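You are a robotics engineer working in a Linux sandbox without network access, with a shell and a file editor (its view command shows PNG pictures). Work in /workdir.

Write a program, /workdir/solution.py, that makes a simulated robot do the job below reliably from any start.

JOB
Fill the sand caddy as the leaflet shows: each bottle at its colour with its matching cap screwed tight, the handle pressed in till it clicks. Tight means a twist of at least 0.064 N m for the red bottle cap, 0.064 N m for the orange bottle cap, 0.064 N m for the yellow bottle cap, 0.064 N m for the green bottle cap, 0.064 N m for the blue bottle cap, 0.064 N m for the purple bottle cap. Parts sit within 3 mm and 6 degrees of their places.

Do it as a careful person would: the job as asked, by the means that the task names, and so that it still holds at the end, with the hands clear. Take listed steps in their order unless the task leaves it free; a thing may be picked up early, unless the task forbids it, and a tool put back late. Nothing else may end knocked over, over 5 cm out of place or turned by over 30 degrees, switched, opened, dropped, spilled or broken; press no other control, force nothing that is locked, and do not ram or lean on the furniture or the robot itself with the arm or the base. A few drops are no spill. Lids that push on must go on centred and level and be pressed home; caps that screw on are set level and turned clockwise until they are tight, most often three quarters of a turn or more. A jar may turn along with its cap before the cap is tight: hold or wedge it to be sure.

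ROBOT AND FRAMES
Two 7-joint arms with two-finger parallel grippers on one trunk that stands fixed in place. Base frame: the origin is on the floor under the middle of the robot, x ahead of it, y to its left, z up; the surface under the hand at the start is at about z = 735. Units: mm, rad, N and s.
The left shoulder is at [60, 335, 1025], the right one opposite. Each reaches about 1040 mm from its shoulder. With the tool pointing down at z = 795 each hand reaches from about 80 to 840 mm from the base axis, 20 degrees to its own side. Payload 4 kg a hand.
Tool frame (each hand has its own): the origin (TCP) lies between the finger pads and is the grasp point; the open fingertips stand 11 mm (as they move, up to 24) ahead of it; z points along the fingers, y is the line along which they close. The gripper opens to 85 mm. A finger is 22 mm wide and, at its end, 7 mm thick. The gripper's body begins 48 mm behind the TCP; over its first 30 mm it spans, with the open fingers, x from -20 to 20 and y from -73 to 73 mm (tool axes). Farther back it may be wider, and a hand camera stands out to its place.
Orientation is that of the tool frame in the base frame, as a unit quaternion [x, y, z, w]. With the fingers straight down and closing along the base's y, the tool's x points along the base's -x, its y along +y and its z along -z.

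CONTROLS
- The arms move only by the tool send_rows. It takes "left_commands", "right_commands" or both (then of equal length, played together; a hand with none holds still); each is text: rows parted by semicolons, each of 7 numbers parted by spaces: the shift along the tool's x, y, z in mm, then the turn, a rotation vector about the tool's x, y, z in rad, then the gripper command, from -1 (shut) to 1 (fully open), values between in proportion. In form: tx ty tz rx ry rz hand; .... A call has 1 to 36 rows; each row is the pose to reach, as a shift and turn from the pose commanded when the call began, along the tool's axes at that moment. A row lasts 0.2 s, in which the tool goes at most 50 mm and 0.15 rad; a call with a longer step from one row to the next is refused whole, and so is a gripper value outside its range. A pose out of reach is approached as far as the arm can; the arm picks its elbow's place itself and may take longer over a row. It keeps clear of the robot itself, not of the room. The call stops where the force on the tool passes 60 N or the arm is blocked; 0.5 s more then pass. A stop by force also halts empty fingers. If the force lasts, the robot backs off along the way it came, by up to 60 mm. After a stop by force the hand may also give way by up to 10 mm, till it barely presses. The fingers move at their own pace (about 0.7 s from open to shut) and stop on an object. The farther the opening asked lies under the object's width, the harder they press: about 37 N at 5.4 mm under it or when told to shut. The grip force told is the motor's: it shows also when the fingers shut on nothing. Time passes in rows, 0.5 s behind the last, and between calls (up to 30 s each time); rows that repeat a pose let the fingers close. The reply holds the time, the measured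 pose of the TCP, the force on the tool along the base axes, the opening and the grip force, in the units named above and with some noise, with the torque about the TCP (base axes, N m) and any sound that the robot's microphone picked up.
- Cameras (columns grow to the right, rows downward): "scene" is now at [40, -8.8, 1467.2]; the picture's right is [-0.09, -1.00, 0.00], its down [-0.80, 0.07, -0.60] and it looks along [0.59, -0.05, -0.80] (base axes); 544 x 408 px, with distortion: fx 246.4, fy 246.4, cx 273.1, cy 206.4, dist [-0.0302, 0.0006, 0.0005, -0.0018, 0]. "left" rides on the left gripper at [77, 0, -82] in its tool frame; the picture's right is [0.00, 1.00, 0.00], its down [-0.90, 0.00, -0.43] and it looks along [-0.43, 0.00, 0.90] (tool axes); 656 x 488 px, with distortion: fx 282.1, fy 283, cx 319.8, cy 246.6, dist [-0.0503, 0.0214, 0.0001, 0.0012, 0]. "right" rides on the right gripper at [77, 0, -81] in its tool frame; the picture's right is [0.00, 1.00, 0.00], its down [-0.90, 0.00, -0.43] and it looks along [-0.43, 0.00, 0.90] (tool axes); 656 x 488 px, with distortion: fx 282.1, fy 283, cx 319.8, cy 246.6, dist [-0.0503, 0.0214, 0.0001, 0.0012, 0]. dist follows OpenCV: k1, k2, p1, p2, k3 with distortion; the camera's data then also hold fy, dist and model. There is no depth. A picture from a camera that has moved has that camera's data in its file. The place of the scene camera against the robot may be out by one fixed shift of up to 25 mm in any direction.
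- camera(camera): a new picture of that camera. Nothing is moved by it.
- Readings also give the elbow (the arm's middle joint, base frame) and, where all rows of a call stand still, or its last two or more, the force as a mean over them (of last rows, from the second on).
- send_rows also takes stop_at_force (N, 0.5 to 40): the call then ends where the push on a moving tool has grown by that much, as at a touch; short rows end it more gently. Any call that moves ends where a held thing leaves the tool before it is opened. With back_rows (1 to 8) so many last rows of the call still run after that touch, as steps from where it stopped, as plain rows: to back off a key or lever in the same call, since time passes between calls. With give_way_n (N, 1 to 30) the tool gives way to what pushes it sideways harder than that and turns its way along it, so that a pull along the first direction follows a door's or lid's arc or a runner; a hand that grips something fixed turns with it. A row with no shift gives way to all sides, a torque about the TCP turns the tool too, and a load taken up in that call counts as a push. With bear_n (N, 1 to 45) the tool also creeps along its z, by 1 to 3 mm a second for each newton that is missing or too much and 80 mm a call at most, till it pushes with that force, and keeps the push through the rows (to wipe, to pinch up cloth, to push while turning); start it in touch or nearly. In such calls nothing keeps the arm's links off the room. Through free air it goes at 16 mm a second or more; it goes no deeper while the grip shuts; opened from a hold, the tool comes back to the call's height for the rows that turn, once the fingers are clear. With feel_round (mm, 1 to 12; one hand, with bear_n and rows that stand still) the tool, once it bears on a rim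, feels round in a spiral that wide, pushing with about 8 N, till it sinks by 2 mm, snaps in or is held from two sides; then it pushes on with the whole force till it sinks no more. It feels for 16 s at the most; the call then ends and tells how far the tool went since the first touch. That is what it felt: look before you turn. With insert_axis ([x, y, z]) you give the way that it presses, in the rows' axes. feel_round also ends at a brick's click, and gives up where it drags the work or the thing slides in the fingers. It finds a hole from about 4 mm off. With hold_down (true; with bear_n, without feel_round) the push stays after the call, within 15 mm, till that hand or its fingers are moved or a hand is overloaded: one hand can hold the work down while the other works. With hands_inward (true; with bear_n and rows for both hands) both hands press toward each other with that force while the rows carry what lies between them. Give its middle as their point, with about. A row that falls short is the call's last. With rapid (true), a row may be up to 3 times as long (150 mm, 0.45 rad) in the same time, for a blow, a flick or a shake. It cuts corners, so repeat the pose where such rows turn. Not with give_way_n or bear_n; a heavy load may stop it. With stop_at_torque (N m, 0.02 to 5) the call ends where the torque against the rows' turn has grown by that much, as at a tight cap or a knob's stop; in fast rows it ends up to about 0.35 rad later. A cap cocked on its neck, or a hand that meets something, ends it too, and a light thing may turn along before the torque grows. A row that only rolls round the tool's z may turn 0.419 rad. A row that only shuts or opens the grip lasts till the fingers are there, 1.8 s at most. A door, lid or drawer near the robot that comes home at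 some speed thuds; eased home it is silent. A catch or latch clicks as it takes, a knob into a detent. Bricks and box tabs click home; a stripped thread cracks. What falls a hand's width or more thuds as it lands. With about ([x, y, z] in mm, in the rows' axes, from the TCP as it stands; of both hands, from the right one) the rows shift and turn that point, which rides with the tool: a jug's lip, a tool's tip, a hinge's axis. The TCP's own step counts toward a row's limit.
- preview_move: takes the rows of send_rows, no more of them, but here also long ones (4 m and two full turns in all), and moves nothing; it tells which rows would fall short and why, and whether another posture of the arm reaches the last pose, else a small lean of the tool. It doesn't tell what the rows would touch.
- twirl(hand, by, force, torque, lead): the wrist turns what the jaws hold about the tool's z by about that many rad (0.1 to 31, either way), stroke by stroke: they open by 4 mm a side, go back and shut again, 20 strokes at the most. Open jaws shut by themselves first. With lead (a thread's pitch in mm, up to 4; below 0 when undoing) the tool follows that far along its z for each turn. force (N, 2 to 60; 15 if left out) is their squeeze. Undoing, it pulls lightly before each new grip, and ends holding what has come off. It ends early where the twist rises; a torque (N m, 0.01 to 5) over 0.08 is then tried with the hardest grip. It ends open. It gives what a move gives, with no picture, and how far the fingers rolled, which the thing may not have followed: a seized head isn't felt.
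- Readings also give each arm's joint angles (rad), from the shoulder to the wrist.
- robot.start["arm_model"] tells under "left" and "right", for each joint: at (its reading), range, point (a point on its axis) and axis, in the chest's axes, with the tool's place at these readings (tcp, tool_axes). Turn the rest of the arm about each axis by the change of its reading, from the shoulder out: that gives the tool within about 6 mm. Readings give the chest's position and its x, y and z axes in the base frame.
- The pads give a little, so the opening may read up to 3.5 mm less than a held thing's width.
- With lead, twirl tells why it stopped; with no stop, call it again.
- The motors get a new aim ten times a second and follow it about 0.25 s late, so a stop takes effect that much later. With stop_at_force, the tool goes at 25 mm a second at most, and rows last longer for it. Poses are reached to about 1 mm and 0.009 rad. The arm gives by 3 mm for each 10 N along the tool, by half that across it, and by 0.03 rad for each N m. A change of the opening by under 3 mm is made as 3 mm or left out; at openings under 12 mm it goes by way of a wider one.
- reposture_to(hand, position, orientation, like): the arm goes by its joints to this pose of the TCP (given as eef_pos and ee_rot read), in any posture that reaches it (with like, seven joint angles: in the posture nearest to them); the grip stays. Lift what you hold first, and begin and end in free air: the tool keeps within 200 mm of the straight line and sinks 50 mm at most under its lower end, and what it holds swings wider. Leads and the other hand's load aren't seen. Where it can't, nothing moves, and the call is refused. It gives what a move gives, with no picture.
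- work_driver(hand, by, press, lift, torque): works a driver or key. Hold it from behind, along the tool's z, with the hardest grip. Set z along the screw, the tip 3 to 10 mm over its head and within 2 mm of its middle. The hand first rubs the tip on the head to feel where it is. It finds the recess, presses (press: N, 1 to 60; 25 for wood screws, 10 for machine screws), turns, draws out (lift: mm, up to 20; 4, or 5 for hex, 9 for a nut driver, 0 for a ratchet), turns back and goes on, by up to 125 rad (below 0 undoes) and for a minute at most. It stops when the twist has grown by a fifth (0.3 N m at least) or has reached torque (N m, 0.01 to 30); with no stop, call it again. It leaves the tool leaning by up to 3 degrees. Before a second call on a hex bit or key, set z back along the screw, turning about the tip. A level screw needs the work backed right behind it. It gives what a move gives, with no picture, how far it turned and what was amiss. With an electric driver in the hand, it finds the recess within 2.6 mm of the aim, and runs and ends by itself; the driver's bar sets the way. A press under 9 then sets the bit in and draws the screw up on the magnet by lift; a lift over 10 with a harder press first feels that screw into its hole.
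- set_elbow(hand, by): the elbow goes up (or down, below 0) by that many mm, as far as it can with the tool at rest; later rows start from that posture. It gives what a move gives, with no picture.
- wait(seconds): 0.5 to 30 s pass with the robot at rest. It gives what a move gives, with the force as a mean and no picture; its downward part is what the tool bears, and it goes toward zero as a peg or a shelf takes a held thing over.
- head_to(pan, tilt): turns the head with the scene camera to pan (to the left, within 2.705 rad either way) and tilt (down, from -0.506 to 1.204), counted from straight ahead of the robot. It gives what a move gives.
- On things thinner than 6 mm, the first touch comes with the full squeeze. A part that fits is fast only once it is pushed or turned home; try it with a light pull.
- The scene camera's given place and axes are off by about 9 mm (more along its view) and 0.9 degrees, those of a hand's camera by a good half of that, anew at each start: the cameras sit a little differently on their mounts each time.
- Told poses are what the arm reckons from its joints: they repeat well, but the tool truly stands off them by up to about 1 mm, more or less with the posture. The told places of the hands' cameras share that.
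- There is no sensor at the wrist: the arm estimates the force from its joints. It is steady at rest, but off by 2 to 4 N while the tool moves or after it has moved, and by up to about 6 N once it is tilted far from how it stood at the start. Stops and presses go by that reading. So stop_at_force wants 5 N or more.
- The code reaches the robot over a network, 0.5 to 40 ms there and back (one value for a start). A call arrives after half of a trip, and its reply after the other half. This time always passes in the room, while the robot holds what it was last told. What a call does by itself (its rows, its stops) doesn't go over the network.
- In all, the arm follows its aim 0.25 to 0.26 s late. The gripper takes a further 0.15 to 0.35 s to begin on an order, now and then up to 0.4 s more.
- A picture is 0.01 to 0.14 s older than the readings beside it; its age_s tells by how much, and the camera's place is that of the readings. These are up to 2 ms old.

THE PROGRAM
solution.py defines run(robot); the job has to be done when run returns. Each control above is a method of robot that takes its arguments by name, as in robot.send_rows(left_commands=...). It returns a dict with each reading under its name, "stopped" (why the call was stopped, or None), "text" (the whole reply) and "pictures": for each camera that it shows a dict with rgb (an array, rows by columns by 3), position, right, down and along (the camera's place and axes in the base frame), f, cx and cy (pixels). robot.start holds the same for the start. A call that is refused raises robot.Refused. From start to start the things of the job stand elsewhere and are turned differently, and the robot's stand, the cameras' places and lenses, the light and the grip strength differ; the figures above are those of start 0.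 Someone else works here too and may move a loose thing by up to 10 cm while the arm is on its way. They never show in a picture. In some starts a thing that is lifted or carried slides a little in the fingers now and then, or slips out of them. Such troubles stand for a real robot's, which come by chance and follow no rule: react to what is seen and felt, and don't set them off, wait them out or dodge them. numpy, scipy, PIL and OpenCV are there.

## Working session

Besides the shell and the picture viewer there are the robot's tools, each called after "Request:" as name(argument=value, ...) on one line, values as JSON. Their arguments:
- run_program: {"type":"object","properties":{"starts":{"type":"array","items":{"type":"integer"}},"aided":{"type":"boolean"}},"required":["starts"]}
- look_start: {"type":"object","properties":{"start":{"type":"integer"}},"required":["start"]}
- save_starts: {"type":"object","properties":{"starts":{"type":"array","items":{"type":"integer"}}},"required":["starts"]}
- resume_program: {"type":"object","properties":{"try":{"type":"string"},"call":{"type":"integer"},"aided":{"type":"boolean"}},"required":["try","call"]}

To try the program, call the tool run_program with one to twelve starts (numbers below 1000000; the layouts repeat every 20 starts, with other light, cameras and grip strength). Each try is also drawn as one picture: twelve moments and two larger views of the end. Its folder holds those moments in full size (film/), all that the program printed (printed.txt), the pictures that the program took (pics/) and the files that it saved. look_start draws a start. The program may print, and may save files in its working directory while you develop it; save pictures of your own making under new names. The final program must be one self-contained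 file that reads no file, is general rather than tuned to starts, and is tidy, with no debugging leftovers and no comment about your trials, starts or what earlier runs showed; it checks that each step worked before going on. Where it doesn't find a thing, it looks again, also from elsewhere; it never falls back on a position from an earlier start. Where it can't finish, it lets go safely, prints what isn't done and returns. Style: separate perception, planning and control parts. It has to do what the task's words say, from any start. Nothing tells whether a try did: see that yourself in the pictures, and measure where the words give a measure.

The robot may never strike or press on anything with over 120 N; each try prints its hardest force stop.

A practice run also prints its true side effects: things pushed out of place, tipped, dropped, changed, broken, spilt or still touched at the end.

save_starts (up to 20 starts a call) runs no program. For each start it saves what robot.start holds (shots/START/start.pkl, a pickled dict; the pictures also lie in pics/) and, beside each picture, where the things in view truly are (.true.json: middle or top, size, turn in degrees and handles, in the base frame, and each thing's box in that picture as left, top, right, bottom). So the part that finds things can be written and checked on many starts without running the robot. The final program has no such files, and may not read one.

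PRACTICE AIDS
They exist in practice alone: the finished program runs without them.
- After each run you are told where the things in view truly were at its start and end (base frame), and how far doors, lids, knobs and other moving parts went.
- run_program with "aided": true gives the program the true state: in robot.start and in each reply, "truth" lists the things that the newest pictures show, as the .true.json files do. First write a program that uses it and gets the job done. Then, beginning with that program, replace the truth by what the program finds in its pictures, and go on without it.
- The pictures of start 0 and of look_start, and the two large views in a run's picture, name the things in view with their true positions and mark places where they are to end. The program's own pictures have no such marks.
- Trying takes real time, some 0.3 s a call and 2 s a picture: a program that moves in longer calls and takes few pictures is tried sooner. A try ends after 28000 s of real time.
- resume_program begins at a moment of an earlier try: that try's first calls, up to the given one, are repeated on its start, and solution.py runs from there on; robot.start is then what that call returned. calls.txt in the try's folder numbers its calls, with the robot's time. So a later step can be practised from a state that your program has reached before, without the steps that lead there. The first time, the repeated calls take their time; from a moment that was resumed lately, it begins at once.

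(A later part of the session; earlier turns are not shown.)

```bash
cd /workdir && ls && cat cfg.py && wc -l src/*.py hook.py && cat src/i_job.py
```

```text
COL.pkl
FIX.pkl
FIX0.pkl
FIX1.pkl
M0.pkl
MO.pkl
TR.pkl
__pycache__
bak
build.sh
cfg.py
dev0.py
dev1.py
dev2.py
dv.py
e1.py
ed.py
hook.py
ih.py
lg.sh
lib0.py
lib1.py
m0.pkl
m1.pkl
mont.py
o.png
o0
o1
pics
q1.py
q2.py
runs
shots
solution.py
src
start0
summ.py
t1.py
t2.py
t3.py
v
DROPS=(4,3)
LATE=True
   225 src/a_geom.py
   113 src/b_parts.py
   132 src/b_things.py
   221 src/c_view.py
   187 src/d_find.py
   232 src/e_scene.py
    73 src/f_kin.py
   356 src/g_plan.py
   111 src/h_arm.py
   545 src/i_job.py
    57 src/kin.py
   155 hook.py
  2407 total


NUDGES = np.vstack([np.zeros(3), ring(1.6, count=6), apply(turn(Z, np.pi / 6), ring(3, count=6))])


class Job:
    """Fills the caddy part by part, looking before and after each step."""

    def __init__(self, robot):
        self.robot = robot
        self.scene = Scene()
        self.arms = [Arm(robot, "left"), Arm(robot, "right")]
        self.planner = Planner(self.scene, self.arms)
        bottles, caps = self.scene.bottles, self.scene.caps
        self.order = bottles[:3] + caps[:3] + bottles[3:] + caps[3:] + self.scene.tools + [self.scene.handle]
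        self.done = []

    # ---- moving about

    def travel(self, arm, target):
        if arm.aim[2, 3] > 890:
            arm.straighten(arm.aim)
        legs = self.planner.route(arm, target)
        if legs is None:
            roomier = self.planner.way_out(arm)
            if roomier is not None:
                arm.feel(roomier, 10, 10)
                legs = self.planner.route(arm, target)
        if legs is None:
            raise Setback(f"no free way for the {arm.side} arm")
        up, across, down = legs
        for leg in (up[1:], across[1:], down[1:]):
            if leg:
                arm.go(leg)

    def park(self, arm):
        if np.linalg.norm(arm.aim - arm.home) > 5:
            self.travel(arm, arm.home)

    def look_from(self, arm, spot, radius, eyes):
        """Views of a disc round a spot, from those of the camera places that the arm can get near."""
        self.park(self.planner.partner(arm))
        if not arm.part:
            arm.opening = 85
        views = []
        for eye in eyes:
            tool = self.planner.viewpoint(arm, np.array(spot, float), radius, np.array(eye, float))
            if tool is not None:
                self.travel(arm, tool)
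                views.append(arm.look())
        if not views:
            raise OutOfSight("no place to look from")
        return views

    # ---- finding things

    def overview(self, arm):
        views = []
        for spot, eye in (((620, 260), (480, 290)), ((620, 0), (450, 60)), ((780, 100), (560, 140))):
            views += self.look_from(arm, (spot[0], spot[1] * arm.sign, 760), 220, [(eye[0], eye[1] * arm.sign, 1150)])
        return views

    def calibrate(self, arm):
        """Find where the arm's camera truly sits, from four views of the caddy with the hand turned differently."""
        scene, shoulder, mount = self.scene, arm.kinematics.shoulder, arm.camera.mount
        self.park(self.planner.partner(arm))
        arm.opening = 85
        way = (scene.caddy.frame[:3, 3] - shoulder) * (1, 1, 0)
        middle = scene.caddy.frame[:3, 3] * (1, 1, 0) - unit(way) * 0.6 * max(0, np.linalg.norm(way) - 640)
        close = []
        for swivel, x, y, z in ((2.1, -40, 40, 905), (0.7, -10, -50, 935), (-0.7, -50, -30, 905), (-2.1, 0, 40, 920)):
            tool = plumb_tool(middle + (x, y * arm.sign, z), np.arctan2(way[1], way[0]) + swivel * arm.sign)
            while arm.kinematics.slack(tool) < 25:
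                tool = pose(tool[:3, 3], rot(np.cross(unit(way), Z) * 0.03) @ tool[:3, :3])
            self.travel(arm, tool)
            close.append(arm.look())
        frames = [acquire(scene.caddy.shape, scene.caddy.frame, view)[0] for view in close]
        for _ in range(3):
            frames = [calibrate(arm.camera, close, scene.caddy.shape, frames)] * len(close)
        if min(evidence(scene.caddy.shape, frames[0], [view])[0] for view in close) < 0.62:
            arm.camera.mount = mount
            scene.find_large(scene.caddy, close[-1:], UNCALIBRATED)
            raise Setback(f"the {arm.side} camera's views of the caddy disagree")
        scene.move_caddy(on_table(frames[0]))

    def get_bearings(self):
        """Calibrate both cameras and find the fixtures."""
        scene, views = self.scene, []

        def prepare(arm):
            seen = self.overview(arm)
            arm.camera.balance(seen)
            if not any(scene.find_large(scene.caddy, [view], UNCALIBRATED) for view in (seen[1], seen[0], seen[2])):
                raise Setback("the caddy is not to be seen")
            if scene.leaflet.frame is None:
                scene.find_large(scene.leaflet, seen, least=0.3)
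            self.calibrate(arm)
            for view in seen:
                view.free = None
            views.extend(seen)

        for arm in self.arms:
            arm.straighten(arm.home)
        for arm in self.arms:
            self.persist(f"get the bearings of the {arm.side} camera", functools.partial(prepare, arm), 3)
        for fixture in scene.fixtures:
            scene.find_large(fixture, views, least=0.25)

    def take_stock(self):
        """Find all parts before anything is moved; then draw the caddy near, if need be, and calibrate on it there."""
        scene = self.scene
        self.get_bearings()
        for board, parts in ((scene.parts_board, scene.parts[6:]), (scene.bottle_board, scene.bottles)):
            if board.frame is not None:
                self.persist(f"look over the {board.name}", functools.partial(self.survey, board.frame[:3, 3], parts), 2)
        for part in scene.parts:
            with contextlib.suppress(Setback):
                self.persist(f"find the {part.name}", functools.partial(self.locate, part), 1)
        if not self.planner.caddy_in_reach(scene.caddy.frame):
            self.persist("draw the caddy near", self.slide_caddy, 4)
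            for arm in sorted(self.arms, key=lambda arm: arm.aim[2, 3]):
                self.persist(f"calibrate the {arm.side} camera", functools.partial(self.calibrate, arm), 3)

    def survey(self, spot, wanted, radius=130, tumbled=None):
        """Look round a spot from several sides and bring the scene up to date; returns hints of lost parts."""
        spot = np.array([spot[0], spot[1], 770])
        arm = self.arms[int(spot[1] < 0)]
        away = np.arctan2(*(spot - arm.kinematics.shoulder)[1::-1])
        eyes = [spot + (out * np.cos(away + bearing), out * np.sin(away + bearing), up) * np.array(0.4 + radius / 220)
                for bearing, out, up in ((0, 40, 250), (1.3, 130, 225), (2.5, 150, 210), (-2.5, 150, 210), (-1.3, 130, 225))]
        views = self.look_from(arm, spot, radius, eyes)
        self.scene.refit_fixtures(views)
        return self.scene.update(views, spot, wanted, tumbled)

    def locate(self, part):
        """Find a lost part: where it was last, then wherever something like it showed, then all over the table."""
        if part.frame is not None:
            return
        scene = self.scene
        boards = [scene.bottle_board, scene.parts_board][::1 if isinstance(part, Bottle) else -1]
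        spots = [(thing.frame[:3, 3], 130) for thing in boards + [scene.caddy] if thing.frame is not None]
        spots += [((x, y), 150) for x in (400, 720) for y in (-440, -150, 150, 440)]
        if part.last_place is not None:
            spots = sorted(spots + [(part.last_place, 100)], key=lambda entry: np.linalg.norm(entry[0][:2] - part.last_place[:2]))
        for spot, radius in spots:
            wanted = [other for other in scene.parts if other.frame is None]
            with contextlib.suppress(OutOfSight):
                hints = [place for other, place in self.survey(spot, wanted, radius, part) if other is part]
                if part.frame is None and hints:
                    self.survey(hints[0], wanted, 50, part)
            if part.frame is not None:
                return
        raise Setback(f"the {part.name} is not to be seen")

    def watch_caddy(self, arm, view):
        """Follow the caddy in a view; if it has been moved, find it again and break off the step."""
        if not self.scene.track_caddy(view, arm.load(view.tool)):
            spot = self.scene.caddy.frame[:3, 3]
            views = self.look_from(arm, spot, 180, [spot + (-90, side * 60, 370) for side in (-1, 1)])
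            self.scene.find_large(self.scene.caddy, views)
            raise Setback("the caddy was not where it had been")

    # ---- handling

    def slide_caddy(self):
        """Draw the caddy to where both arms reach all of it from straight above."""
        plan = self.planner.sliding()
        if plan is None:
            return
        stance, width, goal = plan
        arm, caddy = stance.arm, self.scene.caddy
        relative = inverse(caddy.frame) @ stance.tool
        self.park(self.planner.partner(arm))
        arm.opening = stance.opening
        self.travel(arm, shift(z=STANDOFF) @ stance.tool)
        self.watch_caddy(arm, arm.look())
        arm.go([shift(z=STANDOFF / 2) @ caddy.frame @ relative])
        try:
            if arm.feel(caddy.frame @ relative, 7) > 3:
                raise Setback("the fingers did not get a hold on the caddy")
            arm.grip(0)
            if arm.grips(width):
                arm.send(straight(arm.aim, goal @ relative, 10, 0.05), stop_at_force=20)
                self.scene.move_caddy(on_table(arm.measured() @ inverse(relative)))
        finally:
            arm.grip(stance.opening)
            arm.go([shift(z=STANDOFF) @ arm.aim])
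        self.watch_caddy(arm, arm.look())

    def close_on(self, arm, part, hold, tool):
        """From the standoff, feel down to a part and grip it. If it lies flat, the fingertips graze what it lies on."""
        if np.ptp(apply(tool @ inverse(hold.tool), part.shape.corners)[:, 2]) < 14:
            tool, hold = tool @ shift(z=3), hold._replace(tool=hold.tool @ shift(z=3))
        arm.go([tool @ shift(z=-STANDOFF + 15)])
        short = arm.feel(tool, 6)
        if short > 3.5:
            arm.go([arm.aim @ shift(z=short - STANDOFF)])
            raise Setback(f"the fingers met something on the way to the {part.name}")
        if arm.reading["stopped"]:
            arm.go([arm.aim @ shift(z=-1)])
            hold = hold._replace(tool=hold.tool @ shift(z=-short - 1))
        opening = arm.opening
        arm.grip(0)
        if not arm.grips(hold.width):
            arm.grip(opening)
            arm.go([tool @ shift(z=-STANDOFF)])
            raise Setback(f"the fingers missed the {part.name}")
        arm.part, arm.hold = part, hold

    def push_free(self, part):
        """With shut fingers, push a part that is hemmed in to where it can be gripped."""
        plan = self.planner.pushing(part)
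        if plan is None:
            return
        stance, way = plan
        arm = stance.arm
        self.park(self.planner.partner(arm))
        arm.opening = stance.opening
        self.travel(arm, shift(z=STANDOFF) @ stance.tool)
        if arm.feel(stance.tool, 6) < 3:
            arm.feel(shift(*way) @ stance.tool, 8)
            arm.go([shift(*-4 * unit(way)) @ arm.aim])
        arm.go([shift(z=STANDOFF) @ arm.aim])

    def pick(self, part):
        self.locate(part)
        plan = self.planner.picking(part, part.frame)
        if plan is None:
            try:
                self.push_free(part)
            finally:
                part.lose()
            raise Setback(f"the {part.name} was hemmed in")
        stance, hold = plan
        arm, planned = stance.arm, part.frame
        self.park(self.planner.partner(arm))
        arm.opening = stance.opening
        try:
            self.travel(arm, stance.tool @ shift(z=-STANDOFF))
            view = arm.look()
            if not self.scene.track(part, [view]):
                raise Setback(f"the {part.name} was not where it had been")
            if not self.scene.neighbours_stayed(part, view):
                raise Setback(f"something near the {part.name} has been moved")
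            tool = part.frame @ inverse(planned) @ stance.tool
            if np.linalg.norm(tool[:3, 3] - stance.tool[:3, 3]) > 5:
                return
            self.close_on(arm, part, hold, tool)
        except Setback:
            part.misses.append(stance.tool)
            part.lose()
            raise
        self.scene.carried = part
        arm.send(straight(arm.aim, shift(z=30) @ arm.aim, 8))

    def watch_load(self, arm):
        """Take a picture and see how the held part sits between the fingers."""
        view = arm.look()
        held, _ = self.scene.in_hand(arm.part, inverse(arm.hold.tool), view)
        arm.hold = arm.hold._replace(tool=inverse(held))
        return view

    def hand_over(self, giver, relay):
        part, taker = giver.part, relay.stance.arm
        self.park(taker)
        self.travel(giver, relay.frame @ giver.hold.tool)
        frame = self.watch_load(giver).tool @ inverse(giver.hold.tool)
        if self.planner.parting(giver.hold, relay.hold) < 3.5:
            return
        taker.opening = relay.stance.opening
        self.travel(taker, frame @ relay.hold.tool @ shift(z=-STANDOFF))
        frame = fit(part.shape, frame, [taker.look()], (1.5, 1.5, 1.5, 0.01, 0.01, 0.01), giver.body(giver.aim)[:1], (3, 2, 1.3, 1))
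        self.close_on(taker, part, relay.hold, frame @ relay.hold.tool)
        giver.release(2 * round(giver.hold.width / 2 + 8))
        giver.feel(giver.aim @ shift(z=-STANDOFF - 15), 10, 10)
        self.park(giver)

    def let_go(self, arm, opening):
        """Open the hand and draw it back; the part is now where the hand had it."""
        part = arm.part
        part.move_to(arm.measured() @ inverse(arm.hold.tool))
        self.scene.carried = None
        arm.release(opening)
        arm.send(straight(arm.aim, arm.aim @ shift(z=-STANDOFF), 12))

    def lay_down(self, arm):
        part = arm.part
        stance = self.planner.laying_down(arm, part, arm.hold)
        if stance is None:
            raise Setback(f"no room to lay the {part.name} down")
        self.travel(arm, shift(z=25) @ stance.tool)
        arm.feel(shift(z=-12) @ stance.tool, 6, 2)
        self.let_go(arm, stance.opening)
        part.lose()

    def place_of(self, part):
        """Where a part belongs; for a cap, that goes by its bottle's neck."""
        frame = self.scene.caddy.frame @ part.goal
        if isinstance(part, Cap):
            frame[:2, 3] = apply(part.bottle.frame, (0, 0, 70))[:2]
        return frame

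    def line_up(self, arm, twin):
        """Look at the held part and its place; returns the tool's pose with the part at home."""
        part, before = arm.part, arm.hold.tool
        view = self.watch_load(arm)
        if angle_between(before[:3, 2], arm.hold.tool[:3, 2]) > 0.2:
            raise Setback(f"the {part.name} has turned in the hand")
        self.watch_caddy(arm, view)
        if isinstance(part, Cap):
            part.bottle.frame = fit(part.bottle.shape, part.bottle.frame, [view], (0.4, 0.4, 0, 0, 0, 0.02),
                                    self.scene.others(part.bottle) + arm.load(view.tool), (1.5, 1, 0.8))
        return self.place_of(part) @ twin @ arm.hold.tool

    @staticmethod
    def lower(arm, home):
        """Lower the held part to its place; where it meets the rim, try again a little to each side. Tells whether it went in."""
        part = arm.part
        for nudge in NUDGES:
            target = shift(*nudge) @ home
            arm.go([shift(z=part.depth + 4) @ target])
            for force in (6, 14):
                arm.feel(shift(z=-5) @ target, force, 2)
                height = arm.measured()[2, 3] - home[2, 3]
                if height < part.slack:
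                    return True
                if height > part.depth - 4:
                    break
            arm.go([shift(z=part.depth + 4) @ target])
        return False

    def set_in(self, arm, stance):
        """Carry the held part over its place, line it up by eye and lower it till it is seated."""
        part, scene = arm.part, self.scene
        twin = inverse(scene.caddy.frame @ part.goal) @ stance.tool @ inverse(arm.hold.tool)
        tallest = max([apply(other.frame, other.shape.corners)[:, 2].max() for other in scene.contents() + [scene.caddy]])
        low = part.depth + 7
        high = max(low + 15, tallest + 15 - self.place_of(part)[2, 3])
        self.park(self.planner.partner(arm))
        self.travel(arm, self.planner.rising(arm, stance.tool, stance.tool[2, 3] + high)[-1])
        home = self.line_up(arm, twin)
        arm.go(self.planner.rising(arm, shift(z=low) @ home, arm.aim[2, 3])[::-1])
        for _ in range(3):
            home = self.line_up(arm, twin)
            miss = np.linalg.norm((arm.measured() @ inverse(arm.hold.tool))[:2, 3] - self.place_of(part)[:2, 3])
            if miss < 1.5:
                break
            arm.go([shift(z=low) @ home])
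        if not self.lower(arm, home):
            self.lay_down(arm)
            raise Setback(f"the {part.name} did not go in")
        self.let_go(arm, stance.opening)
        part.placed = True

    def inspect(self, arm, part, heights=(0,)):
        """Look at a part in the caddy; returns its height over its place, starting from these guesses."""
        views = [arm.look()]
        self.watch_caddy(arm, views[0])
        place = self.place_of(part)
        if part is self.scene.spoon:
            views += self.look_from(arm, apply(place, (0, 0, 80)), 10, [apply(place, (0, 0, 225))])
        if not self.scene.fit_seated(part, place, views, heights):
            part.lose()
            raise Setback(f"the {part.name} is not in its place")
        return part.frame[2, 3] - place[2, 3]

    def reach_for(self, part, hold):
        """Bring the handier arm to the standoff over a part that is in the caddy."""
        stances = [self.planner.placing(arm, part, hold) for arm in self.arms]
        stance = min(filter(None, stances), default=None,
                     key=lambda stance: stance.cost + np.linalg.norm(stance.arm.aim[:3, 3] - stance.tool[:3, 3]) / 200)
        if stance is None:
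            raise Setback(f"no way to get at the {part.name}")
        arm = stance.arm
        self.park(self.planner.partner(arm))
        if np.linalg.norm(arm.aim[:3, 3] + (0, 0, -STANDOFF) - stance.tool[:3, 3]) > 15 or lean_of(arm.aim) > 0.1:
            arm.opening = stance.opening
            self.travel(arm, shift(z=STANDOFF) @ stance.tool)
        return arm

    def set_straight(self, part):
        """Grip a part that stands askew in its hole, and stand it straight without taking it out."""
        hold = part.holds[0]
        for _ in range(3):
            if not part.askew(self.place_of(part)):
                return
            arm = self.reach_for(part, hold)
            self.watch_caddy(arm, arm.look())
            tool = min((part.frame @ twin @ hold.tool for twin in part.twins), key=lambda tool: np.linalg.norm(tool - arm.aim))
            opening = arm.opening
            self.close_on(arm, part, hold, tool)
            upright = min((self.place_of(part) @ twin @ arm.hold.tool for twin in part.twins),
                          key=lambda other: np.linalg.norm(rotvec(inverse(other) @ tool)))
            arm.send(straight(arm.aim, shift(z=1.5) @ upright, 2, 0.03), stop_at_force=10)
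            arm.feel(shift(z=-4) @ upright, 6, 2)
            self.let_go(arm, opening)
            self.inspect(arm, part)

    def screw_on(self, cap):
        """Turn a cap till the twist rises. If that happens before it is down, it is cocked: then take it off again."""
        hold, travel = cap.holds[0], Cap.TIGHT - Cap.SET_ON
        arm = self.reach_for(cap, hold)
        height = self.inspect(arm, cap, (0, travel / 2, travel))
        tool = plumb_tool(self.place_of(cap)[:3, 3] + (0, 0, hold.tool[2, 3] + np.clip(height, travel, 0)), heading(arm.aim))
        arm.opening = 42
        arm.go([shift(z=25) @ tool])
        if arm.feel(tool, 6) > 3:
            arm.go([shift(z=STANDOFF) @ tool])
            raise Setback(f"the fingers met something on the way to the {cap.name}")
        rolled, tight = arm.twirl(20, force=10, lead=Cap.PITCH, torque=Cap.TORQUE)
        cap.rolled += rolled
        gripped = arm.aim
        arm.go([gripped @ shift(z=-STANDOFF)])
        height = self.inspect(arm, cap, (0, travel / 2, travel))
        whole_way = cap.rolled * Cap.PITCH / (2 * np.pi) > -0.9 * travel
        if tight and height < travel + (4 if whole_way else 1.5):
            return
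        if tight or cap.rolled > 35:
            self.take_off(arm, cap, gripped)
        raise Setback(f"the {cap.name} is not tight yet")

    def take_off(self, arm, cap, tool):
        """Undo a cap and keep it in the hand."""
        hold = cap.holds[0]
        arm.feel(tool, 6)
        arm.twirl(-16, force=20, lead=-Cap.PITCH)
        if arm.read("width") < hold.width + 2:
            arm.grip(0)
            arm.part, arm.hold, self.scene.carried = cap, hold, cap
            cap.placed, cap.rolled = False, 0.0
        arm.send(straight(arm.aim, shift(z=STANDOFF) @ tool, 6))

    def press_home(self, handle):
        """Push the handle down with shut fingers; it is home if it clicks or ends low enough."""
        arm = self.reach_for(handle, handle.holds[0])
        self.inspect(arm, handle, (0, 5, 10))
        home = plumb_tool(apply(self.place_of(handle), (0, 0, handle.shape.corners[:, 2].max() + tip_reach(0))), heading(arm.aim))
        arm.grip(0)
        arm.go([shift(z=16) @ home])
        arm.sounds.clear()
        arm.feel(shift(z=-14) @ home, 40, 1.2)
        seated = "snap" in "".join(arm.sounds) or arm.measured()[2, 3] - home[2, 3] < 2.2
        arm.send(straight(arm.aim, shift(z=40) @ home, 10))
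        arm.grip(60)
        self.inspect(arm, handle)
        if not seated:
            raise Setback("the handle has not clicked home")

    # ---- the whole job

    def holder(self):
        return next((arm for arm in self.arms if arm.part), None)

    def install(self, part):
        """Take a part from wherever it is now to being finished in its place."""
        for _ in range(8):
            arm = self.holder()
            if arm:
                _, step = self.planner.carrying_on(arm, part, arm.hold)
                if isinstance(step, Stance):
                    self.set_in(arm, step)
                    if not isinstance(part, Cap) and part is not self.scene.handle:
                        self.inspect(arm, part)
                elif isinstance(step, Relay):
                    self.hand_over(arm, step)
                else:
                    self.lay_down(arm)
            elif not part.placed:
                if not self.planner.caddy_in_reach(self.scene.caddy.frame):
                    self.slide_caddy()
                self.pick(part)
            else:
                if isinstance(part, Cap):
                    self.screw_on(part)
                elif part is self.scene.handle:
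                    self.press_home(part)
                elif part in self.scene.tools:
                    self.set_straight(part)
                return
        raise Setback(f"the {part.name} has been taken up too often")

    def review(self):
        """Look the filled caddy over from above and from two sides; returns the parts that are missing or askew."""
        scene = self.scene
        spot = apply(scene.caddy.frame, (0, 0, 60))
        arm = min(self.arms, key=lambda arm: np.linalg.norm(arm.aim[:3, 3] - spot))
        eyes = [apply(self.place_of(scene.spoon), (0, 0, 260))] + [spot + (-70, side * 90, 230) for side in (-1, 1)]
        views = self.look_from(arm, spot, 110, eyes)
        self.watch_caddy(arm, views[-1])
        for part in scene.contents():
            height = Cap.TIGHT - Cap.SET_ON if isinstance(part, Cap) else 0
            if not isinstance(part, Bottle) and not scene.fit_seated(part, self.place_of(part), views, (height,)):
                part.lose()
        return [part for part in self.order if not part.placed or (part in scene.tools and part.askew(self.place_of(part)))]

    def recover(self):
        """After a setback: note a part that has left a hand, and get that hand clear."""
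        for arm in self.arms:
            if arm.part and not arm.grips(arm.hold.width):
                part, opening = arm.part, arm.hold.width + 12
                arm.release(opening)
                if not self.holder():
                    part.lose(arm.measured()[:3, 3])
                    self.scene.carried = None
                arm.send(straight(arm.aim, self.planner.rising(arm, arm.aim, arm.aim[2, 3] + 50)[-1], 15))

    def persist(self, aim, step, tries):
        """Do a step, trying it again after each setback."""
        for _ in range(tries):
            try:
                return step()
            except (Setback, self.robot.Refused) as setback:
                print(f"Trying to {aim}: {setback}.")
                self.recover()
        raise Setback(f"could not {aim}")

    def withdraw(self):
        """Lay down what is still held, and take both hands out of the way."""
        if self.holder():
            self.persist("lay down what is held", lambda: self.holder() and self.lay_down(self.holder()), 2)
        for arm in sorted(self.arms, key=lambda arm: arm.aim[2, 3]):
            self.persist(f"park the {arm.side} arm", functools.partial(self.park, arm), 2)

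    def work_through(self, parts):
        self.done = [part for part in self.done if part not in parts]
        for part in parts:
            self.persist(f"put in the {part.name}", functools.partial(self.install, part), 12)
            self.done.append(part)

    def run(self):
        try:
            try:
                self.take_stock()
                self.work_through(self.order)
                self.work_through(self.persist("look the caddy over", self.review, 3))
            finally:
                self.withdraw()
        except Setback as setback:
            print(f"Gave up: {setback}.")
        missing = [part.name for part in self.order if part not in self.done]
        print(f"Not done: {', '.join(missing)}." if missing else "The caddy is filled.")


def run(robot):
    Job(robot).run()
```

```bash
cd /workdir && cat src/h_arm.py && cat hook.py && cat lg.sh
```

```text
# ======================================================================
# Control
# ======================================================================

class Setback(Exception):
    """A step did not go as planned; it can be tried again."""


class OutOfSight(Setback):
    """No camera can be brought to see a spot."""


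class Arm:
    """One arm with its gripper and camera. aim is the pose last commanded; hold is its hold on the part it carries."""

    def __init__(self, robot, side):
        self.robot, self.side = robot, side
        self.sign = 1 if side == "left" else -1
        self.kinematics = Kinematics(robot.start, side)
        self.camera = Camera()
        self.reading = robot.start
        self.aim = self.measured()
        self.home = plumb_tool((330, 400 * self.sign, 1000), 0)
        self.opening = 85.0
        self.part = self.hold = None
        self.sounds = []

    def read(self, name):
        return self.reading[f"{self.side}_{name}"]

    def measured(self):
        return pose(self.read("eef_pos"), Rotation.from_quat(self.read("ee_rot")).as_matrix())

    def miss(self, tool):
        return float(np.linalg.norm(self.measured()[:3, 3] - tool[:3, 3]))

    def load(self, tool):
        return [(self.part.shape, tool @ inverse(self.hold.tool))] if self.part else []

    def body(self, tool):
        """Shapes and poses of the hand and of what it carries, with the tool at this pose."""
        return [(hand_shape(2 * round(max(self.opening, self.read("width")) / 2)), tool)] + self.load(tool)

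    def grips(self, width):
        return max(2.0, width - 4.5) < self.read("width") < width + 6

    def look(self):
        picture = self.robot.camera(camera=self.side)["pictures"][self.side]
        return View(picture, self.camera, self.read("eef_pos"), self.read("width"))

    def send(self, path, **options):
        """Go through poses, one a row; returns why the arm stopped short, or None."""
        for first in range(0, len(path), 30):
            poses = [self.kinematics.eased(tool) for tool in path[first:first + 30]]
            steps = [inverse(self.aim) @ tool for tool in poses]
            rows = ";".join(" ".join(f"{value:.4f}" for value in (*step[:3, 3], *rotvec(step), self.opening / 42.5 - 1))
                            for step in steps)
            self.reading = self.robot.send_rows(**{f"{self.side}_commands": rows}, **options)
            self.sounds.append(self.reading.get("heard") or "")
            pressing = np.linalg.norm(self.read("ft_force")) > 8
            self.aim = blend(poses[-1], self.measured(), 1.0 if self.reading["stopped"] else 0.0 if pressing else 0.5)
            if self.part and not self.grips(self.hold.width):
                raise Setback(f"the {self.part.name} left the {self.side} hand")
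            if self.reading["stopped"]:
                return self.reading["stopped"]
        return None

    def go(self, path):
        """Follow a path through free air, in rows as long as they may be."""
        rows, last = [], self.aim
        dense = [step for a, b in zip([self.aim] + path, path) for step in straight(a, b, 12, 0.04)]
        for tool, following in zip(dense, dense[1:]):
            step = inverse(last) @ following
            if np.linalg.norm(step[:3, 3]) > 42 or np.linalg.norm(rotvec(step)) > 0.125:
                rows.append(tool)
                last = tool
        stopped = self.send(rows + dense[-1:])
        if not stopped and self.miss(path[-1]) > 4 and np.linalg.norm(self.read("ft_force")) < 5:
            self.aim = self.measured()
            stopped = self.send(straight(self.aim, path[-1], 10), stop_at_force=8)
        if stopped or self.miss(path[-1]) > 4:
            raise Setback(f"the {self.side} arm did not get there: {stopped or 'it fell short'}")

    def feel(self, target, force, step=5.0):
        """Go straight to a pose, but only as far as a touch; returns how many mm it stayed short."""
        self.send(straight(self.aim, target, step, 0.03), stop_at_force=force)
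        return self.miss(target)

    def grip(self, opening):
        self.opening = opening
        self.send([self.aim])

    def release(self, opening):
        self.part = self.hold = None
        self.grip(opening)

    def straighten(self, tool):
        """Go to a pose in free air with the elbow up, if the arm's posture is far from that."""
        joints = self.kinematics.solve(tool)
        if joints is not None and np.abs(joints - self.read("joint angles")).max() > 0.6:
            self.reading = self.robot.reposture_to(hand=self.side, position=tool[:3, 3].tolist(), like=joints.tolist(),
                                                   orientation=Rotation.from_matrix(tool[:3, :3]).as_quat().tolist())
            self.aim = self.measured()

    def twirl(self, angle, **options):
        """Turn what is between the jaws; returns how far the fingers rolled, and whether the twist ended it."""
        self.reading = self.robot.twirl(hand=self.side, by=angle, **options)
        self.aim, self.opening = self.measured(), self.read("width")
        return abs(self.reading["fingers rolled"]), "rose to the torque" in (self.reading["stopped"] or "")


# ---------------- development hook (not part of the final program)
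import pickle as _pk, time as _time, sys as _sys, os as _os, traceback as _tb, resource as _res
np.set_printoptions(precision=1, suppress=True, linewidth=200)
_CFG = {}
if _os.path.exists('/workdir/cfg.py'): exec(open('/workdir/cfg.py').read(), _CFG)
_S = dict(call=0, t=0.0, truth={}, job=None, depth=0, stack=[])
_LOG = open('log.txt', 'w'); _print = print
def _p(*a): _print('[%4d %6.1f]' % (_S['call'], _S['t']) + ' ' * len(_S['stack']), *a, flush=True, file=_LOG)
def print(*a):
    _p('!!', *a); _print('[%d]' % _S['call'], str(a[0])[-_CFG.get('WIDTH', 130):], *a[1:])
def _dump(name, obj):
    with open(name, 'ab') as f: _pk.dump(obj, f)
def _things(s): return [s.caddy] + s.fixtures + s.parts
def _tname(t):
    return {'caddy': 'sand caddy', 'funnel': 'white sand funnel', 'spoon': 'pink sand spoon', 'brush': 'teal sand brush', 'handle': 'carrying handle'}.get(
        t.name, t.name.replace(' bottle', ' sand bottle').replace(' cap', ' bottle cap'))
def _state():
    j = _S['job']; s = j.scene
    return dict(call=_S['call'], t=_S['t'], things={t.name: dict(frame=t.frame, placed=t.placed, last_place=t.last_place, votes=getattr(t, 'votes', None), **{k: getattr(t, k) for k in ('rolled',) if hasattr(t, k)}) for t in _things(s)},
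                carried=s.carried and s.carried.name, done=[p.name for p in j.done],
                arms={a.side: dict(aim=a.aim, opening=a.opening, part=a.part and a.part.name, hold=a.hold and tuple(a.hold), mount=a.camera.mount, gains=a.camera.gains) for a in j.arms})
def _restore(j, st):
    s = j.scene; by = {t.name: t for t in _things(s)}
    for n, d in st['things'].items(): by[n].__dict__.update(d)
    s.carried = by.get(st['carried']); j.done = [by[n] for n in st['done']]
    for a in j.arms:
        d = st['arms'][a.side]; a.aim, a.opening, a.part, a.hold = d['aim'], d['opening'], by.get(d['part']), d['hold'] and Hold(*d['hold'])
        a.camera.mount, a.camera.gains = d['mount'], d['gains']
def _err(t):
    T = _S['truth'].get(_tname(t))
    if t.frame is None: return 'LOST' + ('' if T is None else ' true %s' % np.array(T['centre']))
    c = apply(t.frame, t.shape.centre)
    s = '%s t%.1f h%.0f' % (c, np.degrees(np.arccos(np.clip(t.frame[2, 2], -1, 1))), np.degrees(heading(t.frame)))
    return s if T is None else s + ' err%s t%.0f h%.0f' % (c - T['centre'], T['tilt'], T['yaw'])
class _Proxy:
    def __init__(self, robot): self._r = robot; self.start = robot.start; self.Refused = robot.Refused
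    def __getattr__(self, name):
        def call(**k):
            _S['call'] += 1
            try: r = getattr(self._r, name)(**k)
            except self._r.Refused as e:
                _p('REFUSED', name, e); raise
            _S['t'] = r.get('time_s', _S['t'])
            if r.get('truth'):
                _S['truth'].update({t['name']: t for t in r['truth']})
            snd = {q: v for q, v in r.items() if 'sound' in q or 'heard' in q}
            if r.get('stopped') or snd: _p('  ~', name, (r.get('stopped') or '').split(';')[0].replace('the force on the tool changed by as much as was asked', 'touch'), snd or '')
            _dump('calls.pkl', dict(call=_S['call'], name=name, args=k, stack=list(_S['stack']), reply={q: v for q, v in r.items() if q != 'pictures'}))
            return r
        return call
_look = Arm.look
def _look2(self):
    pic = self.robot.camera(camera=self.side)['pictures'][self.side]
    class R:
        def camera(_, camera): return {'pictures': {camera: pic}}
    r, self.robot = self.robot, R()
    try: v = _look(self)
    finally: self.robot = r
    v.call = _S['call']
    _dump('views.pkl', dict(call=_S['call'], side=self.side, tp=self.read('eef_pos'), w=self.read('width'), pic={q: x for q, x in pic.items() if q != 'rgb'}, stack=list(_S['stack']), state=_state(), truth=dict(_S['truth'])))
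    return v
Arm.look = _look2
def _fmt(x):
    if isinstance(x, Thing): return x.name
    if isinstance(x, Arm): return x.side
    if isinstance(x, Stance): return '<%s %s lean%.0f o%d c%.1f>' % (x.arm.side, x.tool[:3, 3], np.degrees(lean_of(x.tool)), x.opening, x.cost)
    if isinstance(x, Relay): return '<relay %s %s>' % (x.frame[:3, 3], _fmt(x.stance))
    if isinstance(x, Hold): return '<hold %s lean%.0f w%.0f>' % (x.tool[:3, 3], np.degrees(lean_of(x.tool)), x.width)
    if isinstance(x, View): return 'view%s' % getattr(x, 'call', '')
    if isinstance(x, np.ndarray): return str(x[:3, 3]) if x.shape == (4, 4) else str(x)
    if isinstance(x, (float, np.floating)): return '%.2f' % x
    if isinstance(x, (list, tuple)): return '(' + ' '.join(map(_fmt, x[:6])) + ')'
    return str(x)[:40]
def _trace(cls, name, before=True, after=None):
    if not hasattr(cls, name): return
    f = getattr(cls, name)
    def g(self, *a, **k):
        if name == 'install': _dump('states.pkl', _state())
        if before: _p(name, *map(_fmt, a))
        _S['stack'].append(name); c0 = _time.process_time()
        try: r = f(self, *a, **k)
        finally: _S['stack'].pop()
        if after:
            s = after(self, r, *a)
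            if s: _p(name, '->', s, *(['cpu%.1f' % (_time.process_time() - c0)] if _time.process_time() - c0 > 1 else []))
        return r
    setattr(cls, name, g)
def _stock(j, r, *a): return '\n' + '\n'.join('      %-14s %s' % (t.name, _err(t)) for t in _things(j.scene))
_trace(Job, 'take_stock', True, _stock)
_trace(Job, 'calibrate', False, lambda j, r, arm, *a: '%s %s %s caddy %s' % (arm.side, (inverse(arm.camera.nominal) @ arm.camera.mount)[:3, 3], np.degrees(rotvec(inverse(arm.camera.nominal) @ arm.camera.mount)), _err(j.scene.caddy)))
for _n in ('install', 'slide_caddy', 'pick', 'hand_over', 'lay_down', 'set_in', 'screw_on', 'press_home', 'withdraw', 'close_on', 'take_off', 'set_straight'): _trace(Job, _n)
_trace(Job, 'review', True, lambda j, r, *a: _fmt(r) + _stock(j, r))
_trace(Scene, 'neighbours_stayed', False, lambda s, r, *a: not r and 'lost ' + _fmt([p for p in s.parts if p.frame is None]))
_trace(Job, 'survey', False, lambda j, r, spot, *a: '%s hints %s' % (np.array(spot), _fmt(r)))
_trace(Job, 'inspect', False, lambda j, r, arm, part, *a: '%s %s %s' % (part.name, _fmt(r), _err(part)))
_trace(Job, 'line_up', False, lambda j, r, arm, *a: '%s home %s caddy %s' % (arm.part.name, _fmt(r), _err(j.scene.caddy)))
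_trace(Job, 'let_go', False, lambda j, r, *a: None)
_trace(Scene, 'track', False, lambda s, r, t, views, *a: len(views) == 1 and '%s %s %s' % (t.name, r, _err(t)))
_trace(Scene, 'find_large', False, lambda s, r, t, *a: '%s %s %s' % (t.name, r, _err(t)))
_trace(Scene, 'in_hand', False, lambda s, r, t, held, *a: '%s rating %.2f moved %s turned %s' % (t.name, r[1], apply(r[0], t.shape.centre) - apply(held, t.shape.centre), np.degrees(rotvec(r[0] @ inverse(held)))))
_trace(Arm, 'feel', False, lambda a, r, *x: 'short %.1f f %s' % (r, np.array(a.read('ft_force'))))
_trace(Arm, 'grip', False, lambda a, r, o: o < 1 and 'width %.1f force %.1f' % (a.read('width'), a.read('finger_force')))
_trace(Arm, 'twirl', False, lambda a, r, *x: _fmt(r))
_trace(Planner, 'picking', False, lambda p, r, *a: _fmt(r))
import random as _rnd, re as _re
_START = int(_re.search(r'start(\d+)', _os.getcwd()).group(1)) if _re.search(r'start(\d+)', _os.getcwd()) else 0
_R = _rnd.Random(_START); _DROPS = set()
_send = Arm.send
def _send2(self, path, **o):
    if not _CFG.get('LATE') and self.part and self.part.name in _DROPS and _S['stack'][-1:] == ['set_in'] and len(path) > 3 and not o and np.linalg.norm((path[-1] - path[0])[:2, 3]) > 40:
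        _DROPS.discard(self.part.name); k = _R.randrange(1, len(path)); _p('FORCED DROP', self.part.name, path[k][:3, 3])
        _send(self, path[:k]); w = self.opening; self.opening = min(85, self.hold.width + 9)
        try: return _send(self, [self.aim] * 3)
        finally: self.opening = w
    return _send(self, path, **o)
Arm.send = _send2
_line_up = Job.line_up
def _line_up2(self, arm, twin):
    home = _line_up(self, arm, twin)
    if _CFG.get('LATE') and arm.part.name in _DROPS and (_R.random() < 0.4 or arm.aim[2, 3] - home[2, 3] < arm.part.depth + 10):
        _DROPS.discard(arm.part.name); _p('FORCED DROP', arm.part.name, 'from', arm.aim[2, 3] - home[2, 3])
        w = arm.opening; arm.opening = min(85, arm.hold.width + 9)
        try: _send(arm, [arm.aim] * 3)
        finally: arm.opening = w
    return home
Job.line_up = _line_up2
def run(robot):
    _DROPS.update(_R.sample(['%s %s' % (c, k) for c in POCKETS for k in ('bottle', 'cap')], _CFG.get('DROPS', (0, 0))[0]) + _R.sample(['brush', 'spoon', 'funnel', 'handle'], _CFG.get('DROPS', (0, 0))[1]))
    rs = _CFG.get('RESUME'); first = robot.start
    if rs and robot.start.get('time_s', 0) > 0:
        first = _pk.load(open('/workdir/runs/%s/start.pkl' % rs[0], 'rb'))
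    else: rs = None
    _pk.dump({k: v for k, v in first.items() if k != 'pictures'}, open('start.pkl', 'wb'))
    px = _Proxy(robot); px.start = first
    _S['truth'].update({t['name']: t for t in robot.start.get('truth') or []})
    job = _S['job'] = Job(px)
    if rs:
        f = open('/workdir/runs/%s/states.pkl' % rs[0], 'rb')
        while True:
            st = _pk.load(f)
            if st['call'] == rs[1]: break
        _restore(job, st); _S['call'] = rs[1]; job.take_stock = lambda: None
        for a in job.arms:
            a.reading = robot.start if a.side + '_eef_pos' in robot.start else px.wait(seconds=0.5)
        job.order = [p for p in job.order if p not in job.done]; job.done = []
    if _CFG.get('ONLY') is not None: job.order = [p for p in job.order if p.name in _CFG['ONLY']]
    try:
        if 'main' in _CFG: _CFG['main'](job, globals())
        else: job.run()
    except Exception:
        _print(_tb.format_exc()[-900:]); _p(_tb.format_exc())
    _dump('states.pkl', _state())
    _p('END cpu %.0f mem %d MB' % (_time.process_time(), _res.getrusage(0).ru_maxrss / 1024))
#!/bin/bash
# lg.sh rundir from to [width]
awk -v a=$2 -v b=$3 '{c=substr($0,2,4)+0} c>=a&&c<=b' runs/$1/log.txt | sed -E 's/^\[ *([0-9]+) +[0-9.]+\] +/\1 /; s/ +/ /g' | grep -v "^[0-9]* install\|^[0-9]* pick [a-z]" | uniq | cut -c1-${4:-135}; echo
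```

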